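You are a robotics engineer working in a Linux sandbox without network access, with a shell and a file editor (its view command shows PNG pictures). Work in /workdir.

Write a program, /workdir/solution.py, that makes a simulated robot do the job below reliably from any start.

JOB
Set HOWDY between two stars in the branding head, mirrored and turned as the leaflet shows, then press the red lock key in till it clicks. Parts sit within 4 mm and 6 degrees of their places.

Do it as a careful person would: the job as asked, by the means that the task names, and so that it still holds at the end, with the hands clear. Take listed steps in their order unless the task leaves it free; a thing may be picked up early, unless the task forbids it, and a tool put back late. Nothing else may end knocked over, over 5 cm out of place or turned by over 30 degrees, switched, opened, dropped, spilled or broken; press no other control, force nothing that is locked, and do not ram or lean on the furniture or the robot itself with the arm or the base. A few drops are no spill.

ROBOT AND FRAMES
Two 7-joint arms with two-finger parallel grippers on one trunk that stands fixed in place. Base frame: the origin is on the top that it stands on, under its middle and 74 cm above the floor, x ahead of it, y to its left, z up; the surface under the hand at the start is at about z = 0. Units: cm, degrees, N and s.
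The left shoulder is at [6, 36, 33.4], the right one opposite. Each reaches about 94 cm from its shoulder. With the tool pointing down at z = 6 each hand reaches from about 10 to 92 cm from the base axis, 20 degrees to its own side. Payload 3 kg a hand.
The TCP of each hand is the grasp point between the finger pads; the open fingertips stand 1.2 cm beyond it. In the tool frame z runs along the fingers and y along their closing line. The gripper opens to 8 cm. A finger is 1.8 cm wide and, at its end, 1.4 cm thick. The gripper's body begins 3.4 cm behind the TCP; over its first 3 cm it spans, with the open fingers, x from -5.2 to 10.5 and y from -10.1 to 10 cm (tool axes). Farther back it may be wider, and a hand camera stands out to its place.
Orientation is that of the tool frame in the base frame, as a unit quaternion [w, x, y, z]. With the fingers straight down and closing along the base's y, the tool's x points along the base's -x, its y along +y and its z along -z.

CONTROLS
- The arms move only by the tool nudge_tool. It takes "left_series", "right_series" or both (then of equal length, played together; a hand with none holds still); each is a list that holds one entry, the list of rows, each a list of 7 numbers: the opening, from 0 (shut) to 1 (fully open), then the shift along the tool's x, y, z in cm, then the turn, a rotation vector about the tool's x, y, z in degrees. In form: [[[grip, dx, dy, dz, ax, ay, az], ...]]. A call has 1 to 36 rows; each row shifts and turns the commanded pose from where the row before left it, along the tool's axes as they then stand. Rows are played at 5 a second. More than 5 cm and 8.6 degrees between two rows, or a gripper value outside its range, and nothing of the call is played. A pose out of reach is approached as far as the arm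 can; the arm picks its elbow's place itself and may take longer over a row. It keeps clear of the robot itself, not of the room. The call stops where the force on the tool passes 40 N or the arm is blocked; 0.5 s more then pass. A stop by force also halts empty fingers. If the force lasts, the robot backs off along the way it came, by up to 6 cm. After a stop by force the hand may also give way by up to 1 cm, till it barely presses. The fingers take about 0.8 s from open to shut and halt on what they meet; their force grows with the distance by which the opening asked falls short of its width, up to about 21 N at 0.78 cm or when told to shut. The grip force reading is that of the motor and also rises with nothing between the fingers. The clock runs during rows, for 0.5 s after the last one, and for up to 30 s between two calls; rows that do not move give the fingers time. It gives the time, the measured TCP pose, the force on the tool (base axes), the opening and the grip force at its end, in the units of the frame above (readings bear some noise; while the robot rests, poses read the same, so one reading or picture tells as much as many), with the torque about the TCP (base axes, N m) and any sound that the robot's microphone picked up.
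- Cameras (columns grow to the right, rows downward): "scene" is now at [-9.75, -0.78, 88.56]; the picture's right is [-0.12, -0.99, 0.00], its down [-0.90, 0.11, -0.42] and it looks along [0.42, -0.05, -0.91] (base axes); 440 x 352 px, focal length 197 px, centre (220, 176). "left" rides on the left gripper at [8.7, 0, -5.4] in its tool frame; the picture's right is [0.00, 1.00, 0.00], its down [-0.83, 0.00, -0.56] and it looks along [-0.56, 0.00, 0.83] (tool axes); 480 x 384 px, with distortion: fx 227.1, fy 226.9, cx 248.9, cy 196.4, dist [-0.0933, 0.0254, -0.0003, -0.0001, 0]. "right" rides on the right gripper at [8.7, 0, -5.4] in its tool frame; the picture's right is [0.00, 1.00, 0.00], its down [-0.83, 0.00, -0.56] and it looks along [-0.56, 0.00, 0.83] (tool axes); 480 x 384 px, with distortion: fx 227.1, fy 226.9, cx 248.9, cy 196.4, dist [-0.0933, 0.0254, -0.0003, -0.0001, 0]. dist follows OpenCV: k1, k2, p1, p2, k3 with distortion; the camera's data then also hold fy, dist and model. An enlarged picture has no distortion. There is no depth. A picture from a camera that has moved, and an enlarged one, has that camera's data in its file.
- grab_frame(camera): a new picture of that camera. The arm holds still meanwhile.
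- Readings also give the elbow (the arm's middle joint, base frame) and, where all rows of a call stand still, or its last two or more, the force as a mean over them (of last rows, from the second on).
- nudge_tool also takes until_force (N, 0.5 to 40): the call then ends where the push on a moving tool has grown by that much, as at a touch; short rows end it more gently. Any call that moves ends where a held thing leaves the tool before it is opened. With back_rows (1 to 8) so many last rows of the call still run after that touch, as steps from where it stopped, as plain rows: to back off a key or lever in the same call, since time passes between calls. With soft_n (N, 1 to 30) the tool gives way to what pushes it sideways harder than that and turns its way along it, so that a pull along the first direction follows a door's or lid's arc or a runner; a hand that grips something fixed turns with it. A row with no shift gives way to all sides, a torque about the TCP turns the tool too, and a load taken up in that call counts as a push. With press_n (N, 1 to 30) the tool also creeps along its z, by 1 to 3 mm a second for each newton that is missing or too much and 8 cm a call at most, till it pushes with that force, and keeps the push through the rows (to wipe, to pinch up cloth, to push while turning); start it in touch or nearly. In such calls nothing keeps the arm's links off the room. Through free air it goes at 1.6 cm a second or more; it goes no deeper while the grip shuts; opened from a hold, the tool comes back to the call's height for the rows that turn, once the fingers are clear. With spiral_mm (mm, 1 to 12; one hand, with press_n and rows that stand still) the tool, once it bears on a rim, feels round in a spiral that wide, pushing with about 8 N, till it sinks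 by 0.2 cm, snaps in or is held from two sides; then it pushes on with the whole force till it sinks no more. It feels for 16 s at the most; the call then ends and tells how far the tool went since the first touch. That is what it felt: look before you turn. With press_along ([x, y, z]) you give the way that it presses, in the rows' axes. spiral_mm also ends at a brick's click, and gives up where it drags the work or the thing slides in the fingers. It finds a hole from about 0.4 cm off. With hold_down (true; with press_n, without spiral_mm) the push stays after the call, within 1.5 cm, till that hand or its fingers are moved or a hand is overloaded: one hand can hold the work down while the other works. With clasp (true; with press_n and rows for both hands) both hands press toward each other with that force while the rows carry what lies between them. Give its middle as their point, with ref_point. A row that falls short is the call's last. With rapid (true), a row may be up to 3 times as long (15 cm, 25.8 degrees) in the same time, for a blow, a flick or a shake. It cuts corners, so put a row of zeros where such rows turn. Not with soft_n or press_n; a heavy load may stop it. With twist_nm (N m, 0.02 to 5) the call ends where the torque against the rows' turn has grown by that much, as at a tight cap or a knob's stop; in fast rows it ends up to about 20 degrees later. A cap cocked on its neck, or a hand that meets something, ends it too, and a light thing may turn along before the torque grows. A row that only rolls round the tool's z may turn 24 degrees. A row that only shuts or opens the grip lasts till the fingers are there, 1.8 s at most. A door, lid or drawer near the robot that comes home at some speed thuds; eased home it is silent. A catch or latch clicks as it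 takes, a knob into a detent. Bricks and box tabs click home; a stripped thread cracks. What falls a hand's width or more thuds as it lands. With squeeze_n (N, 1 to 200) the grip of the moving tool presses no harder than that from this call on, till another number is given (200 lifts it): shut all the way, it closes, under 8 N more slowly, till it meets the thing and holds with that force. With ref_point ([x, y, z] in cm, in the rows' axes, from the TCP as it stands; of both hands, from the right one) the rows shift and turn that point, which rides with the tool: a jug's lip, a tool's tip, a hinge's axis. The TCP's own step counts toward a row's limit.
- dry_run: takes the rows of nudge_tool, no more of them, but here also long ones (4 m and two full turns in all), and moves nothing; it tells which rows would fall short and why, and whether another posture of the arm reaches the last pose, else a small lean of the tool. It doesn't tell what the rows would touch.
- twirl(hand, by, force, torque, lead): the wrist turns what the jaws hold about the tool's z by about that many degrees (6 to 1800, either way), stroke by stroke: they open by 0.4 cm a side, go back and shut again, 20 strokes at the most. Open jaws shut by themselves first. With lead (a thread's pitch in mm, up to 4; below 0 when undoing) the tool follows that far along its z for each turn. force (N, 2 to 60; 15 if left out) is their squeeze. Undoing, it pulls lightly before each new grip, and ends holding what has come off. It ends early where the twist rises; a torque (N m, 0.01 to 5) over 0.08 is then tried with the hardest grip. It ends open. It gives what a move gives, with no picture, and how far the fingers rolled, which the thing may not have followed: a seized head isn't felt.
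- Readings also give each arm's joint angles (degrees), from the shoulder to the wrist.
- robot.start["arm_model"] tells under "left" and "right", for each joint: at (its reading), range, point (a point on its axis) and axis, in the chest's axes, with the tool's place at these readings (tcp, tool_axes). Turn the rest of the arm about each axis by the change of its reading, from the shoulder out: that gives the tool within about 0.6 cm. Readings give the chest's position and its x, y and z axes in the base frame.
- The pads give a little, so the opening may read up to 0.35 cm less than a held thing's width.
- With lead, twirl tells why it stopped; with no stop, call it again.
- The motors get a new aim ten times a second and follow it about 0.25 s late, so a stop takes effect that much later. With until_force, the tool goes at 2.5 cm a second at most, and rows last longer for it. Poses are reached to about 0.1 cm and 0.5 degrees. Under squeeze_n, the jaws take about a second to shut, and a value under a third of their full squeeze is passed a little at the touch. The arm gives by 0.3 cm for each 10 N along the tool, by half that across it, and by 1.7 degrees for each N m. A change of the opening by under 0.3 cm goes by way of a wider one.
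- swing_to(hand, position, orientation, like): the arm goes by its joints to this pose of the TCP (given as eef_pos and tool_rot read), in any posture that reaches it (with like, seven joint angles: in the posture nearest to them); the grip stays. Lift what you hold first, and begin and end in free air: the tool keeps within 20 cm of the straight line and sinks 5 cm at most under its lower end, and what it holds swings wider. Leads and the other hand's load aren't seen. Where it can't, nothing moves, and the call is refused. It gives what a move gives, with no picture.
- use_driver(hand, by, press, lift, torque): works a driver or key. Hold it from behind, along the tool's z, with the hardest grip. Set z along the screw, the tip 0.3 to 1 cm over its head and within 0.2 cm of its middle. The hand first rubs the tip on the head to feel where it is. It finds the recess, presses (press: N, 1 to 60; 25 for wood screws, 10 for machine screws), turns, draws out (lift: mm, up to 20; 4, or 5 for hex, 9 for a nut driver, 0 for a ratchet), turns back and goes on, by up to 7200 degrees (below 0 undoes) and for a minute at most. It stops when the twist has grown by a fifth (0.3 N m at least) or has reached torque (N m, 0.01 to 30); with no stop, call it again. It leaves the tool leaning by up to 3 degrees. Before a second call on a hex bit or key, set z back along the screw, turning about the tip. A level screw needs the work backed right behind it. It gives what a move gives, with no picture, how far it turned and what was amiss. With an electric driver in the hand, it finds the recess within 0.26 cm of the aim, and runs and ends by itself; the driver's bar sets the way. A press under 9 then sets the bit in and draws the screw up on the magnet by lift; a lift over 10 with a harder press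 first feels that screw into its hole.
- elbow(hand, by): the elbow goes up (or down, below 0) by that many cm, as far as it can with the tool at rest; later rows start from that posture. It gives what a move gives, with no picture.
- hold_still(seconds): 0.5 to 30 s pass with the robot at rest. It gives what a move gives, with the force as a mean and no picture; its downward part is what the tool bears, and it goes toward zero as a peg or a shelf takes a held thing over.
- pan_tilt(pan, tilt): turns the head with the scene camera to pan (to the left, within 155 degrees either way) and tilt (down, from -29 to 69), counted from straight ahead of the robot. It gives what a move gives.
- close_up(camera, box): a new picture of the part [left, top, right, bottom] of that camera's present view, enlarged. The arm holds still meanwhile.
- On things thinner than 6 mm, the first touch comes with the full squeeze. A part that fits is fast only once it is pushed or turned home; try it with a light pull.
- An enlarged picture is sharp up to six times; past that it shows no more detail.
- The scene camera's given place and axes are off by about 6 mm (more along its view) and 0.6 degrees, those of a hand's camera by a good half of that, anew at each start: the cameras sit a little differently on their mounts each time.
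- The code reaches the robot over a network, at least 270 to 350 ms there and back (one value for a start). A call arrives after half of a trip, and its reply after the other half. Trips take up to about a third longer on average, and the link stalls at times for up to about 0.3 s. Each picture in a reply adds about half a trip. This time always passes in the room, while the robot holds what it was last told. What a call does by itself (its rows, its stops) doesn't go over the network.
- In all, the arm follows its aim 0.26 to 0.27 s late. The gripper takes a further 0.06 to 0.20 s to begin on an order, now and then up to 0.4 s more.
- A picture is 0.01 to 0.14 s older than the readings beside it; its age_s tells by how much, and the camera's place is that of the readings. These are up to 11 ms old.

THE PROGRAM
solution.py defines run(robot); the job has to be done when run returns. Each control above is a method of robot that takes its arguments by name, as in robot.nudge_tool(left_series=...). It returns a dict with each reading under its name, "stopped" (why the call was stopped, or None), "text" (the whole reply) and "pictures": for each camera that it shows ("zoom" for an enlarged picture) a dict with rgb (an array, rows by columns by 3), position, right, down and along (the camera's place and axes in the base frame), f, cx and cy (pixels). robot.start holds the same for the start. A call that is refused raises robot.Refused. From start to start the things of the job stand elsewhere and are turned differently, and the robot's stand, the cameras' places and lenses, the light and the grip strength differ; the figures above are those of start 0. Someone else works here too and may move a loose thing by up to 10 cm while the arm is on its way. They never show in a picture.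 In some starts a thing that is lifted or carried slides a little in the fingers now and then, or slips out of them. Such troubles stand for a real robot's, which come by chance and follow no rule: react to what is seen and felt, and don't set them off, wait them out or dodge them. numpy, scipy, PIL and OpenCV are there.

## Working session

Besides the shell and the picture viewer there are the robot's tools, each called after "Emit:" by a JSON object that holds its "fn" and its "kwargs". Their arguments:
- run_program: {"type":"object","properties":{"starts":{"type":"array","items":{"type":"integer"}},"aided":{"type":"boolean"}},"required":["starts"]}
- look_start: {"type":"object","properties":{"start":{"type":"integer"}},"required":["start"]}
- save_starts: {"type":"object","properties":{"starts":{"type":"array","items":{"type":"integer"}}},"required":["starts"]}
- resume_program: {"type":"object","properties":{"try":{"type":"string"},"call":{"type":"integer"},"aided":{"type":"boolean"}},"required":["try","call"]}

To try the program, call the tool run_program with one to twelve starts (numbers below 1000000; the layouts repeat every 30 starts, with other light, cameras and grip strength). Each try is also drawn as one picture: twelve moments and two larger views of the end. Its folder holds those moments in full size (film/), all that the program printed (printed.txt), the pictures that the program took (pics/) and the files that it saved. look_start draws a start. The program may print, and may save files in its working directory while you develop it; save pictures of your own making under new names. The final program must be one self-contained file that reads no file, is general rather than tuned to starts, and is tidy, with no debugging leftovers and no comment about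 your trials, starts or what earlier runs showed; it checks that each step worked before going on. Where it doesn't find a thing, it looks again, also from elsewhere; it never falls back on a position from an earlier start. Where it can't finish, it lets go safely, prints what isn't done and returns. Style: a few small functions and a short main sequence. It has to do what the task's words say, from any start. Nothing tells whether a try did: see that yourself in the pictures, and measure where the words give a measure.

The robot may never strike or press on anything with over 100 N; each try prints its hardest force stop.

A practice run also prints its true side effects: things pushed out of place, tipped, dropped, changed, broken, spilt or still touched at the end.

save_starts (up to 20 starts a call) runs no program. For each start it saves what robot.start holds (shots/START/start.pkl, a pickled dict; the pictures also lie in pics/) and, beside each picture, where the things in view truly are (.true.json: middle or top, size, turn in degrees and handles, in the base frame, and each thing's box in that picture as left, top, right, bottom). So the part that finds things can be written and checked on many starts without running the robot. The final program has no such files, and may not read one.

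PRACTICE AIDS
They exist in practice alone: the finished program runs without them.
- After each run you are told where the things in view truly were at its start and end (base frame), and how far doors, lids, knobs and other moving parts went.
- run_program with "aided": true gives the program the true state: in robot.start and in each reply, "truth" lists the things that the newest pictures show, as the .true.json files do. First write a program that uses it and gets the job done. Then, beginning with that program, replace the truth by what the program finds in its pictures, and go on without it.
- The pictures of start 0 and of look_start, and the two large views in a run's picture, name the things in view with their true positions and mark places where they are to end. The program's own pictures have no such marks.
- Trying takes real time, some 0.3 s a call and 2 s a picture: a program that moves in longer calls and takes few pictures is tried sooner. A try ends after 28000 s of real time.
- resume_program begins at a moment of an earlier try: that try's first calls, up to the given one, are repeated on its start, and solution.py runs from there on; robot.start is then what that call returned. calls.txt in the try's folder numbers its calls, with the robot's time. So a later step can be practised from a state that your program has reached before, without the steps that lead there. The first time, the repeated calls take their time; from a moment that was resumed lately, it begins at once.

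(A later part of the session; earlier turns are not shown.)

```bash
cd /workdir; ls; cat build.sh; wc -l p_*.py; ls runs | tail -30
```

```text
bak1
build.sh
cal0.pkl
cal0.py
collect.py
collect_tiles.py
dev_drop.py
dev_log.py
dev_truth.py
exp1.py
exp2.py
exp3.py
exp4.py
exp5.py
exp6.py
gl0.py
gl1.py
glyph_avg.pkl
kin.py
layouts.pkl
layouts.py
lib0.py
lib1.py
mk3.sh
mk_exp.sh
mont.py
o_0.txt
o_1.txt
o_A.txt
o_x.txt
p_arm.py
p_fit.py
p_geo.py
p_job.py
p_look.py
p_plan.py
p_see.py
p_survey.py
p_things.py
pics
rep.sh
runs
shots
solution.py
start0
t_cal.py
t_false.py
t_head.py
t_id.py
t_id2.py
t_id3.py
t_id4.py
t_ik.py
t_lib.py
t_map.py
t_o.py
t_plan.py
t_probe.py
t_sheet.py
t_survey.py
t_tum.py
t_x.py
tools_list.py
tri.py
vis0.py
vis1.py
cd /workdir; cat p_geo.py p_arm.py p_things.py p_see.py p_fit.py p_survey.py p_plan.py p_look.py p_job.py > solution.py
[ "$1" = dev ] && cat dev_log.py >> solution.py
python3 -c "import ast;ast.parse(open('solution.py').read())"; wc -l solution.py
  264 p_arm.py
  154 p_fit.py
   75 p_geo.py
  196 p_job.py
  188 p_look.py
  154 p_plan.py
  127 p_see.py
   81 p_survey.py
  123 p_things.py
 1362 total
024_start2
024_start5
024_start7
025_start0
025_start11
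025_start18
025_start19
025_start2
025_start20
025_start27
025_start29
025_start3
025_start5
025_start6
025_start7
026_start29
027_start29
028_start29
029_start0
029_start11
029_start18
029_start19
029_start2
029_start20
029_start27
029_start29
029_start3
029_start5
029_start6
029_start7
```

```bash
cd /workdir; cat p_geo.py p_arm.py p_things.py p_see.py
```

```text
"""Set the stars and HOWDY in the branding head in the leaflet's order, then press the key home.

Lengths are in cm and angles in degrees. A frame is a 4 x 4 pose in the robot's base frame.
"""
from contextlib import suppress
from dataclasses import dataclass
from functools import cache
from itertools import product, repeat
from operator import itemgetter

import cv2
import numpy as np
from numpy.lib.stride_tricks import sliding_window_view
from numpy.linalg import inv, norm
from scipy.ndimage import distance_transform_edt, label
from scipy.optimize import least_squares
from scipy.spatial.transform import Rotation

ATTEMPTS = 20
RANDOM = np.random.default_rng(0)
UPRIGHT = np.eye(4)


class Setback(Exception):
    """A step did not work out."""


# ---------------------------------------------------------------- geometry

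def shift(x=0, y=0, z=0):
    frame = np.eye(4)
    frame[:3, 3] = x, y, z
    return frame


def motion(six):
    """The frames for shifts and rotation vectors, given as rows of six numbers."""
    six = np.asarray(six, float)
    frames = np.tile(np.eye(4), six.shape[:-1] + (1, 1))
    frames[..., :3, :3] = Rotation.from_rotvec(six[..., 3:], degrees=True).as_matrix()
    frames[..., :3, 3] = six[..., :3]
    return frames


def turn(axis, degrees):
    return motion(np.eye(6)[3 + 'xyz'.index(axis)] * degrees)


def gap(start, goal):
    """The shift and the rotation vector from one frame to another, in the first one's axes."""
    step = inv(start) @ goal
    return step[:3, 3], Rotation.from_matrix(step[:3, :3]).as_rotvec(degrees=True)


def apply(frames, points):
    return np.asarray(points) @ np.swapaxes(frames[..., :3, :3], -1, -2) + frames[..., None, :3, 3]


def lattice(*values):
    return np.array(list(product(*map(np.atleast_1d, values))), float)


def box_distance(points, frame, size):
    beyond = np.abs((points - frame[:3, 3]) @ frame[:3, :3]) - np.divide(size, 2)
    return norm(np.maximum(beyond, 0), axis=-1) + np.minimum(beyond.max(-1), 0)


def tool_axes(yaw, lean=0):
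    """Fingers down, leaning about their closing line; a lean above 0 raises the camera."""
    return turn('z', yaw) @ turn('y', lean + 180)


def bearing(direction):
    return np.degrees(np.arctan2(direction[1], direction[0]))


# ---------------------------------------------------------------- arms

FINGERTIP = 1.23
HOVER = 9.0
FLOOR = 6.5
HAND = np.vstack([lattice((-3, 3), np.linspace(-10.1, 10.1, 9), (-3.4, -7)),
                  lattice(-5.2, (-3, 0, 3), (-4.45, -8)),
                  lattice(9.2, (-2.5, 0, 2.5), -4.5), lattice(11.2, (-2.5, 0, 2.5), (-7.8, -10))])
HAND_BALLS = np.vstack([(0, 0, -25, 5.5), (0, 0, -19, 6.5), (0, 0, -13, 5), (8.8, 0, -6.8, 2.8), (-3, 0, -6.5, 3.1),
                        lattice(0, (-7, -2.4, 2.4, 7), -7, 3.9), lattice(0, (-2, 2), -1, 2.5)])
RADII = np.r_[10.5, 9, 5.8, 6.7, 6.7, 6.7, 6.3, 6.3, 6.5, 6, 6.2, 5.3, HAND_BALLS[:, 3]]
MOVING, UP_TO_WRIST, UP_TO_FINGERS = slice(5, None), slice(5, 12), slice(5, -2)
# Postures to start the search from: elbow up, elbow aside, wrist turned over, arm bent round its own foot.
SEEDS = np.array([(0, 25, 0, 120, 0, 40, 0),
                  (70, 25, -70, 120, 0, 40, 0), (-70, 25, 70, 120, 0, 40, 0),
                  (0, 17, 0, 160, 143, 0, 0), (0, 17, 0, 160, -143, 0, 0),
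                  (103, 78, -78, 155, 55, 105, 0), (-103, 78, 78, 155, -55, 105, 0)], float)


def strain(value, least, ample):
    """A cost that is 0 from an ample value on, 1 at the least one and endless below that."""
    return np.where(value < least, np.inf, np.maximum((ample - value) / (ample - least), 0) ** 2)


class Chain:
    """The kinematics of one arm, for many postures at once."""

    def __init__(self, start, name):
        model = start['arm_model'][name]
        self.at = np.array(model['at'])
        self.low, self.high = np.transpose(model['range'])
        self.points = np.array(model['point']) + start['chest position']
        self.axes = model['axis'] / norm(model['axis'], axis=1, keepdims=True)
        self.tip = shift(*np.add(model['tcp'], start['chest position']))
        self.tip[:3, :3] = Rotation.from_matrix(np.transpose(model['tool_axes'])).as_matrix()
        self.screws = np.zeros((7, 4, 4))
        self.screws[:, :3, :3] = np.cross(np.eye(3), self.axes[:, None])
        self.screws[:, :3, 3] = np.cross(self.points, self.axes)

    def forward(self, joints):
        """The tool's frame, a point on each joint's axis, and the axes."""
        angles = np.radians(joints - self.at)[..., None, None]
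        links = np.eye(4) + np.sin(angles) * self.screws + (1 - np.cos(angles)) * (self.screws @ self.screws)
        for k in range(1, 7):
            links[:, k] = links[:, k - 1] @ links[:, k]
        points = apply(links, self.points[:, None])[:, :, 0]
        return links[:, 6] @ self.tip, points, (links[..., :3, :3] @ self.axes[..., None])[..., 0]

    def balls(self, joints):
        """The centres of the balls of RADII that cover the arm, from its foot to its hand."""
        tool, points, axes = self.forward(joints)
        shoulder, arm, elbow, _, wrist = np.swapaxes(points[:, 1:6], 0, 1)
        along = axes[:, 4] * np.sign((axes[:, 4] * (wrist - elbow)).sum(1, keepdims=True))
        hinge, knee, knuckle = 6.8 * axes[:, 1], 5 * axes[:, 3], 8 * axes[:, 5]
        foot = shoulder * (1, 0.98, 0)
        links = [foot + (-0.3, 0, 3.6), foot + (0.6, 0, 13.2), shoulder - (0, 0, 11) - hinge / 3,
                 shoulder + hinge, shoulder - hinge, (shoulder + arm) / 2, elbow + knee, elbow - knee,
                 wrist - 24 * along, wrist - 11 * along + knuckle * 0.7, wrist + knuckle, wrist]
        return np.hstack([np.stack(links, 1), apply(tool, HAND_BALLS[:, :3])])

    def play(self, joints):
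        """How far the joints are from their limits."""
        return np.minimum(joints - self.low, self.high - joints).min(-1)

    def aim(self, goals, seeds):
        """The seed postures, with the first and the last joint turned toward the goals."""
        out = goals[:, :2, 3] - 20 * goals[:, :2, 2] - self.points[0, :2]
        joints = seeds.copy()
        joints[:, 0] += np.sign(self.axes[0, 2]) * np.degrees(np.arctan2(out[:, 1], out[:, 0]))
        tool, _, axes = self.forward(joints)
        side = np.cross(tool[:, :3, 1], goals[:, :3, 1]) * axes[:, 6]
        joints[:, 6] = np.degrees(np.arctan2(side.sum(1), (tool[:, :3, 1] * goals[:, :3, 1]).sum(1)))
        return joints

    def solve(self, goals, joints):
        """Postures near the given ones that reach the goals, and the play that is left to their joints."""
        joints, middle = joints.copy(), (self.low[6] + self.high[6]) / 2
        for ease in np.r_[np.zeros(4), np.full(12, 0.5), np.zeros(3)]:
            joints[:, 6] = (joints[:, 6] - middle + 180) % 360 + middle - 180
            tool, points, axes = self.forward(joints)
            twist = np.cross(tool[:, :3, :3], goals[:, :3, :3], axis=1).sum(2) / 2
            error = np.hstack([goals[:, :3, 3] - tool[:, :3, 3], 30 * twist])[..., None]
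            effect = np.radians(np.dstack([np.cross(axes, tool[:, None, :3, 3] - points), 30 * axes]))
            jacobian = np.swapaxes(effect, 1, 2)
            away = ease * (np.maximum(self.low + 20 - joints, 0) + np.minimum(self.high - 20 - joints, 0))
            need = error - jacobian @ away[..., None]
            step = (effect @ np.linalg.solve(jacobian @ effect + 5e-4 * np.eye(6), need))[..., 0] + away
            joints += step / np.maximum(1, np.abs(step).max(1, keepdims=True) / 25)
        facing = (tool[:, :3, :3] * goals[:, :3, :3]).sum((1, 2)) > 2.9
        return joints, np.where(facing & (norm(error[..., 0], axis=1) < 0.2), self.play(joints), -99)


class Arm:
    """One arm with its gripper and its camera. It moves only while the other one is parked."""

    def __init__(self, robot, name, walls):
        self.robot, self.name, self.walls, self.state = robot, name, walls, robot.start
        self.chain = Chain(robot.start, name)
        self.side = np.sign(self.chain.points[0, 1])
        self.lens = robot.start['pictures'][name]
        self.mount = inv(self.tcp) @ given_frame(self.lens)
        self.correction, self.calibrated = np.eye(4), False
        self.opening, self.other, self.sounds = 8.0, None, ''
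        self.balked, self.way_back = np.empty((0, 4, 4)), None
        self.home = np.array([0, -25, 70 * self.side * np.sign(self.chain.axes[2, 2]), 115, 0, 70, 0])

    def read(self, what):
        return np.array(self.state[f'{self.name}_{what}'])

    @property
    def joints(self):
        return self.read('joint angles')

    @property
    def tcp(self):
        frame = shift(*self.read('eef_pos'))
        frame[:3, :3] = Rotation.from_quat(np.roll(self.read('tool_rot'), -1)).as_matrix()
        return frame

    @property
    def parked(self):
        return np.abs(self.joints - self.home).max() < 20

    @property
    def holds(self):
        return self.opening == 0 and self.read('gripper_width') > 0.8

    def clearance(self, joints, other, at_work=False):
        """How far the arm keeps from the room and how far from the robot. At work the hand may come closer."""
        balls, theirs = self.chain.balls(joints), self.other.chain.balls(other[None])
        floor, low, wide = (0, UP_TO_WRIST, UP_TO_FINGERS) if at_work else (FLOOR, MOVING, MOVING)
        room = [balls[:, low, 2] - RADII[low] - floor]
        room += [box_distance(balls[:, wide], *box) - RADII[wide] for box in self.walls]
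        body = [(norm(balls[:, first:, None] - near[:, None], axis=-1) - RADII[:near.shape[1]]).min(2)
                - RADII[first:] for first, near in ((9, balls[:, :6]), (5, theirs))]
        return np.hstack(room).min(1), np.hstack(body).min(1)

    def dislike(self, goals):
        """A cost for the tool frames that are like those which the arm has failed to reach."""
        apart = (goals[:, None] - self.balked)[:, :, :3] ** 2
        return 3 * np.exp(-8 * apart[..., :3].sum((2, 3)) - apart[..., :2, 3].sum(2) / 16).sum(1)

    def balk(self, goal, reason):
        self.balked = np.append(self.balked, [goal], 0)
        raise Setback(f'the {self.name} arm {reason}')

    def postures(self, goals, rise=0, seeds=len(SEEDS)):
        """The best posture at each goal, or so high above it that the tool can sink to it, and its cost."""
        tried = np.repeat(goals, seeds, 0)
        joints = self.chain.aim(tried, np.tile(SEEDS[:seeds], (len(goals), 1)))
        cost = np.zeros(len(tried))
        for height in (0, rise / 2, rise) if rise else (0,):
            live = np.isfinite(cost)
            if live.any():
                joints[live], play = self.chain.solve(shift(z=height) @ tried[live], joints[live])
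                room, body = self.clearance(joints[live], self.other.home, height < rise)
                strains = 2 * strain(play, 5, 20) + strain(room, 0, 2) + 3 * strain(body, 0, 4.5)
                cost[live] = np.maximum(cost[live], strains)
        cost += np.abs(joints[:, [2, 4]]).sum(1) / 150 + np.abs(joints - self.joints).sum(1) / 800
        best = cost.reshape(-1, seeds).argmin(1) + seeds * np.arange(len(goals))
        return joints[best], cost[best] + self.dislike(goals)

    def route(self, goal, direct):
        """Postures that lead from the present one to the goal with nothing in the way, or None."""
        def spare(joints):
            return (np.transpose(self.clearance(joints, self.other.joints)) - least).min(1)

        def passable(a, b):
            return spare(np.linspace(a, b, 2 + int(np.abs(b - a).max() / 2))).min() > 0

        start = self.joints
        least = np.minimum(np.min(self.clearance(np.array([start, goal]), self.other.joints), 1), (0, 3)) - 0.3
        if direct and passable(start, goal):
            return [start, goal]
        for spread in (8, 16, 30, 50, 70):
            vias = start + RANDOM.random((400, 1)) * (goal - start) + RANDOM.normal(0, spread, (400, 7))
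            vias = vias[(self.chain.play(vias) > 8) & (spare(vias) > 2)]
            vias = sorted(vias, key=lambda via: norm(via - start) + norm(via - goal))[:30]
            firsts = [via for via in vias if passable(start, via)]
            lasts = [via for via in vias if passable(via, goal)]
            for first, last in sorted(product(firsts, lasts), key=lambda pair: norm(np.subtract(*pair)))[:30]:
                if passable(first, last):
                    return [start, first, last, goal]
        return None

    def follow(self, route, leg):
        """Swing along a route in legs of so many degrees. Tells whether the robot agreed to all of them."""
        for start, end in zip(route, route[1:]):
            legs = int(np.ceil(np.abs((end - start) / (1, 1, 1, 1, 1, 1, 2)).max() / leg))
            for posture in np.linspace(start, end, legs + 1)[1:]:
                tool = self.chain.forward(posture[None])[0][0]
                quaternion = np.roll(Rotation.from_matrix(tool[:3, :3]).as_quat(), 1)
                try:
                    self.call('swing_to', hand=self.name, position=tool[:3, 3].tolist(),
                              orientation=quaternion.tolist(), like=posture.tolist())
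                except self.robot.Refused:
                    return False
                if self.state['stopped']:
                    self.balk(tool, self.state['stopped'])
        return True

    def swing(self, goal):
        """Go to a posture by the joints, round whatever is in the way."""
        if goal is not self.home and not self.other.parked:
            self.other.swing(self.other.home)
        for leg, direct in ((20 if self.holds else 60, True), (20, True), (20, False)):
            route = self.route(goal, direct)
            if route and self.follow(route, leg):
                return
        self.balk(self.chain.forward(goal[None])[0][0], 'found no free way')

    def call(self, control, **arguments):
        self.state = getattr(self.robot, control)(**arguments)
        self.sounds += str(self.state.get('heard') or '')

    def move(self, goal, step=3.0, **options):
        """Go straight to a frame in rows of that length. Tells whether nothing stopped the tool."""
        way, twist = gap(self.tcp, goal)
        count = min(33, int(np.ceil(max(norm(way) / step, norm(twist) / 6, 1))))
        back = Rotation.from_rotvec(-twist / count, degrees=True).as_matrix()
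        rows = [[*np.linalg.matrix_power(back, k) @ way / count, *twist / count] for k in range(count)]
        self.nudge(rows + [[0] * 6] * 2, **options)
        return not self.state['stopped']

    def nudge(self, rows, **options):
        series = [[[self.opening / 8, *map(float, row)] for row in rows]]
        self.call('nudge_tool', **{f'{self.name}_series': series}, **options)

    def rise(self, height):
        self.move(shift(z=height) @ self.tcp, 1.5)

    def rise_to(self, level):
        if self.tcp[2, 3] < level:
            self.rise(level - self.tcp[2, 3])

    def settle(self, goal, within=0.06, step=3.0, slack=0.4):
        """Go to a frame and correct what is left over."""
        for _ in range(4):
            self.move(goal, step, until_force=5)
            way, twist = gap(self.tcp, goal)
            if self.state['stopped'] or norm(way) < within and norm(twist) < 0.6:
                break
        if norm(way) > slack or norm(twist) > 2:
            self.balk(goal, 'stopped short')

        self.opening = opening
        self.nudge([[0] * 6] * 2)
        return float(self.read('gripper_width'))

    def release(self):
        self.set_grip(self.read('gripper_width') + PLAY)
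        self.rise(HOVER)

    def look(self, target, size):
        """An enlarged picture, about so many cm wide, of a point."""
        local = apply(inv(self.tcp @ self.mount @ self.correction), [target])[0]
        scale = self.lens['f'] / max(local[2], 1)
        whole = np.array(self.lens['rgb'].shape[1::-1])
        half = whole / 2 * np.clip(size * scale / whole[0], 1 / 6, 1)
        middle = np.clip(local[:2] * scale + (self.lens['cx'], self.lens['cy']), half, whole - half)
        box = np.round([*middle - half, *middle + half]).astype(int).tolist()
        return View(self.robot.close_up(camera=self.name, box=box)['pictures']['zoom'], self)

# ---------------------------------------------------------------- the things of the job

ORDER = ('star', 'Y', 'D', 'W', 'O', 'H', 'star', 'key')
WIDTHS = dict(star=2.15, Y=1.45, D=1.6, W=2.4, O=1.9, H=1.75, A=2.05, E=1.3, L=1.2, key=1.4)
SYMMETRIC = ('O', 'H', 'key')
HEAD = np.array([18, 5.5, 2.5])
CHANNEL = np.array([15, 2.2, 0.9])
CORNERS = np.array([(1, 1), (-1, 1), (-1, -1), (1, -1)])
KEY_PLACE = 6.72
BOARD_TOP = 0.8
FLOORS = np.array([0, BOARD_TOP, HEAD[2] - CHANNEL[2], HEAD[2]])
LYING = [turn('x', 90), turn('y', 90), turn('x', -90), turn('y', -90)]
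FACE_DOWN = turn('x', 180)
SIDES = [UPRIGHT, FACE_DOWN, *LYING]
PLAY = 1.0
TRUNK = shift(-2, 0, 50), (16, 14, 100)
MAP_CORNER, MAP_SCALE, MAP_SHAPE = np.array([2, -66]), 4, (240, 528)


@dataclass(eq=False)
class Part:
    """A type or the key. Its frame is at its middle, with z to its face and y to the top of its letter."""
    kind: str
    frame: np.ndarray

    @property
    def size(self):
        return np.array([WIDTHS[self.kind], 2.0, 3.4 if self.kind == 'key' else 2.3])

    def span(self, direction):
        return np.abs(direction) @ self.size

    @property
    def middle(self):
        return self.frame[:3, 3]

    @property
    def height(self):
        return self.span(self.frame[2, :3])

    def on(self, floor):
        """The same part, resting on a floor of that height."""
        return Part(self.kind, shift(z=floor + self.height / 2 - self.frame[2, 3]) @ self.frame)

    def levelled(self):
        """The same part, tipped onto its nearest side."""
        up = self.frame[2, :3]
        return Part(self.kind, self.frame @ motion([0, 0, 0, *np.degrees(np.cross(np.round(up), up))]))


class Bench:
    """What is known of the table. The head's frame is under its middle, with x to LOCK and y to the handle."""

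    def __init__(self, robot):
        self.walls = [TRUNK]
        self.arms = left, right = [Arm(robot, name, self.walls) for name in ('left', 'right')]
        left.other, right.other = right, left
        self.head, self.leaflet, self.centre_line = None, None, None
        self.loose, self.seated, self.vain_looks = [], [], []
        self.clutter = np.zeros(MAP_SHAPE)

    def slots(self, kind):
        """The frames in which a part of that kind is the next one in the row."""
        x = KEY_PLACE if kind == 'key' else sum(map(WIDTHS.get, self.seated)) + (WIDTHS[kind] - CHANNEL[0]) / 2
        slot = Part(kind, self.head @ shift(x)).on(HEAD[2] - CHANNEL[2]).frame
        return np.array([slot, slot @ turn('z', 180)] if kind in SYMMETRIC else [slot])

    def row(self):
        length = sum(map(WIDTHS.get, self.seated))
        return self.head @ shift((length - CHANNEL[0]) / 2, 0, 2.7), (length, HEAD[1], 2.1)

    def handle(self):
        return [(self.head @ shift(0, 5.5, 1.35), (1.1, 5.6, 1.1)), (self.head @ shift(0, 13.1, 1.35), (2.7, 10, 2.7))]

    def leaflet_box(self, margin):
        return self.leaflet @ turn('x', -27) @ shift(0, 7 - margin, 15), (42 + 2 * margin, 14, 34)

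    def low_boxes(self):
        """The head, its handle, the leaflet, the row of types and the loose parts, as frames and sizes."""
        boxes = [(self.head @ shift(z=HEAD[2] / 2), HEAD), *self.handle(), self.leaflet_box(-0.7)]
        return boxes + [self.row()] * bool(self.seated) + [(part.frame, part.size) for part in self.loose]

    def may_hold_part(self, point):
        """Whether a point is clear of the robot's trunk and feet, the leaflet and the handle."""
        gaps = [box_distance(point, *box) for box in (TRUNK, self.leaflet_box(-0.7), *self.handle())]
        return min(gaps + [norm((point - arm.chain.points[0])[:2]) - 9 for arm in self.arms]) > 0

    def is_vacant(self, points, apart):
        """Whether points lie outside the row and so far apart from the known loose parts."""
        vacant = box_distance(points, *self.row()) > (0.3 if self.seated else -np.inf)
        for part in self.loose:
            vacant &= norm((points - part.middle)[..., :2], axis=-1) > apart
        return vacant

    def is_on_head(self, part):
        return np.all(np.abs(gap(self.head, part.frame)[0][:2]) < HEAD[:2] / 2)

    def free_radius(self, points):
        """How far the table is bare round these points."""
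        cells = np.clip((points[..., :2] - MAP_CORNER) * MAP_SCALE, 0, np.subtract(MAP_SHAPE, 1)).astype(int)
        return self.clutter[cells[..., 0], cells[..., 1]]

    def is_own_ground(self, points):
        """Whether points lie clear of the other work, which stands at the table's left end."""
        return points[..., 1] < self.centre_line + 44

    def clutter_height(self, points):
        """On the job's own ground lie only its flat boards; beside it, other work may stand higher."""
        return np.where(self.is_own_ground(points), BOARD_TOP + 0.3, 3.3)

    def free_spots(self):
        """The middles of the largest bare pieces of table, each with its radius."""
        spots = lattice(range(18, 52), self.centre_line + np.arange(-44, 45), 0)
        radii = np.min([self.free_radius(spots)] + [box_distance(spots, *box) for box in self.walls]
                       + [box_distance(spots, *box) for box in self.low_boxes()], 0)
        found = []
        while radii.max() > 4 and len(found) < 8:
            best = radii.argmax()
            found.append((*spots[best, :2], radii[best]))
            radii[norm(spots - spots[best], axis=1) < 10] = 0
        return found


# ---------------------------------------------------------------- pictures

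def given_frame(picture):
    frame = shift(*picture['position'])
    axes = np.column_stack([picture[axis] for axis in ('right', 'down', 'along')])
    frame[:3, :3] = Rotation.from_matrix(axes).as_matrix()
    return frame


def blur(image, pixels):
    return cv2.GaussianBlur(image, (0, 0), pixels)


def sample(image, pixels):
    return cv2.remap(image, pixels.astype(np.float32), None, cv2.INTER_LINEAR, borderMode=cv2.BORDER_REPLICATE)


class View:
    """A picture with its camera's frame. Its tones are lightness, redness and yellowness on a log scale."""

    def __init__(self, picture, arm):
        self.picture, self.arm, self.given, self.focal = picture, arm, given_frame(picture), picture['f']
        self.centre = np.array([picture['cx'], picture['cy']]) - 0.5
        self.grey = picture['rgb'][..., :2].mean(2).astype(np.float32)
        red, green, blue = cv2.split(np.log(picture['rgb'].astype(np.float32) + 10))
        self.tones = cv2.merge([green, red - green, green - blue])
        self.fields = {}

    @property
    def frame(self):
        return self.given @ self.arm.correction

    @property
    def eye(self):
        return self.frame[:3, 3]

    def project(self, points):
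        local = (points - self.eye) @ self.frame[:3, :3]
        return self.centre + self.focal * local[..., :2] / np.maximum(local[..., 2:], 0.1)

    def inset(self, points):
        """How many pixels the points lie inside the picture's border."""
        pixels = self.project(points)
        return np.minimum(pixels, self.grey.shape[::-1] - pixels).min(-1)

    def meet(self, pixel, height):
        """The point at that height which a pixel shows."""
        ray = self.frame[:3, :3] @ [*(pixel - self.centre) / self.focal, 1]
        return self.eye + ray * (height - self.eye[2]) / ray[2]

    def scale(self, point):
        """Pixels to a cm at a point."""
        return self.focal / ((point - self.eye) @ self.frame[:3, 2])

    def flatten(self, plane, size, scale):
        """The lightness of a square of the plane's x and y, seen straight on; rows run along y."""
        steps = (np.arange(size) - (size - 1) / 2) / scale
        points = apply(plane, np.dstack([*np.meshgrid(steps, steps), np.zeros((size, size))]))
        return sample(blur(self.grey, 0.4 * self.scale(plane[:3, 3]) / scale), self.project(points))

    def edges(self, pixels):
        """The picture's edges, smeared so wide, as vectors at twice the angle of their normals."""
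        if pixels not in self.fields:
            down, right = np.gradient(blur(self.tones * np.float32((1, 1.5, 1.5)), 1.1), axis=(0, 1))
            field = np.dstack([(right ** 2 - down ** 2).sum(2), (2 * right * down).sum(2)])
            strength = np.sqrt((right ** 2 + down ** 2).sum(2, keepdims=True)) + 1e-6
            self.fields[pixels] = blur(field / strength / (strength + 0.06), pixels) * float(np.hypot(1, pixels / 1.6))
        return self.fields[pixels]


# ---------------------------------------------------------------- faces of the types

ROUND = np.column_stack([np.cos(np.linspace(0, 2 * np.pi, 41)), np.sin(np.linspace(0, 2 * np.pi, 41))])
TOP = 0.673
STROKES = dict(
    Y=[[(-0.463, TOP), (0, 0), (0.463, TOP)], [(0, 0), (0, -TOP)]],
    D=[[(0.539, TOP), *ROUND[10:31] * (0.654, TOP) + (0.115, 0), (0.539, -TOP), (0.539, TOP)]],
    W=[[(-0.938, TOP), (-0.47, -TOP), (0, 0.4), (0.47, -TOP), (0.938, TOP)]],
    O=[ROUND * (0.687, TOP)],
    H=[[(-0.614, TOP), (-0.614, -TOP)], [(0.614, TOP), (0.614, -TOP)], [(-0.614, 0), (0.614, 0)]],
    A=[[(-0.76, -TOP), (0, TOP), (0.76, -TOP)], [(-0.5, -0.22), (0.5, -0.22)]],
    E=[[(-0.39, TOP), (0.39, TOP), (0.39, -TOP), (-0.39, -TOP)], [(0.39, 0), (-0.23, 0)]],
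    L=[[(0.339, TOP), (0.339, -TOP), (-0.339, -TOP)]],
    star=[])
STAR = ROUND[:40:4, ::-1] * np.tile([[0.928], [0.446]], (5, 1)) - (0, 0.087)
FACE_SIZE, FACE_SCALE = 37, 12


def draw_face(kind, angle=0, scale=120, size=370):
    """A type's face, turned by an angle: its letter and its whole area, each as a picture of 0 and 1."""
    def pixels(points):
        return np.round(np.array(points) @ turn('z', angle)[:2, :2].T * scale + (size - 1) / 2).astype(np.int32)

    letter, area = np.zeros((2, size, size), np.float32)
    cv2.fillPoly(letter, [pixels(STAR)], float(kind == 'star'))
    cv2.polylines(letter, [pixels(stroke) for stroke in STROKES[kind]], False, 1, round(0.31 * scale))
    cv2.fillPoly(area, [pixels(CORNERS * (WIDTHS[kind] / 2 - 0.08, 0.92))], 1)
    return letter, area


@cache
def face_patterns(step):
    """For every kind and every so many degrees: the label, the letter's pattern and the face's area."""
    labels = list(product(STROKES, range(0, 360, step)))
    small = np.array([[cv2.resize(image, (FACE_SIZE, FACE_SIZE), interpolation=cv2.INTER_AREA)
                       for image in draw_face(*label)] for label in labels])
    areas = (small[:, 1] > 0.5).reshape(len(labels), -1).astype(np.float32)
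    letters = np.array([blur(letter, 0.6).ravel() for letter in small[:, 0]])
    letters = (letters - (letters * areas).sum(1, keepdims=True) / areas.sum(1, keepdims=True)) * areas
    return labels, letters / norm(letters, axis=1, keepdims=True), areas


def read_face(view, plane, reach, step=10):
    """The type whose face lies in the plane within reach of its middle, and how well it matches."""
    labels, letters, areas = face_patterns(step)
    slack = round(reach * FACE_SCALE)
    flat = view.flatten(plane, FACE_SIZE + 2 * slack, FACE_SCALE)
    patches = sliding_window_view(flat, (FACE_SIZE, FACE_SIZE)).reshape(-1, FACE_SIZE ** 2)
    count, sums = areas.sum(1), patches @ areas.T
    spread = patches ** 2 @ areas.T - sums ** 2 / count
    scores = patches @ letters.T / np.sqrt(spread + 0.02 * sums ** 2 / count + count)
    place, label = np.unravel_index(scores.argmax(), scores.shape)
    y, x = (np.array(divmod(place, 2 * slack + 1)) - slack) / FACE_SCALE
    kind, angle = labels[label]
    return Part(kind, plane @ shift(x, y, -1.12) @ turn('z', angle)), scores.max()
```

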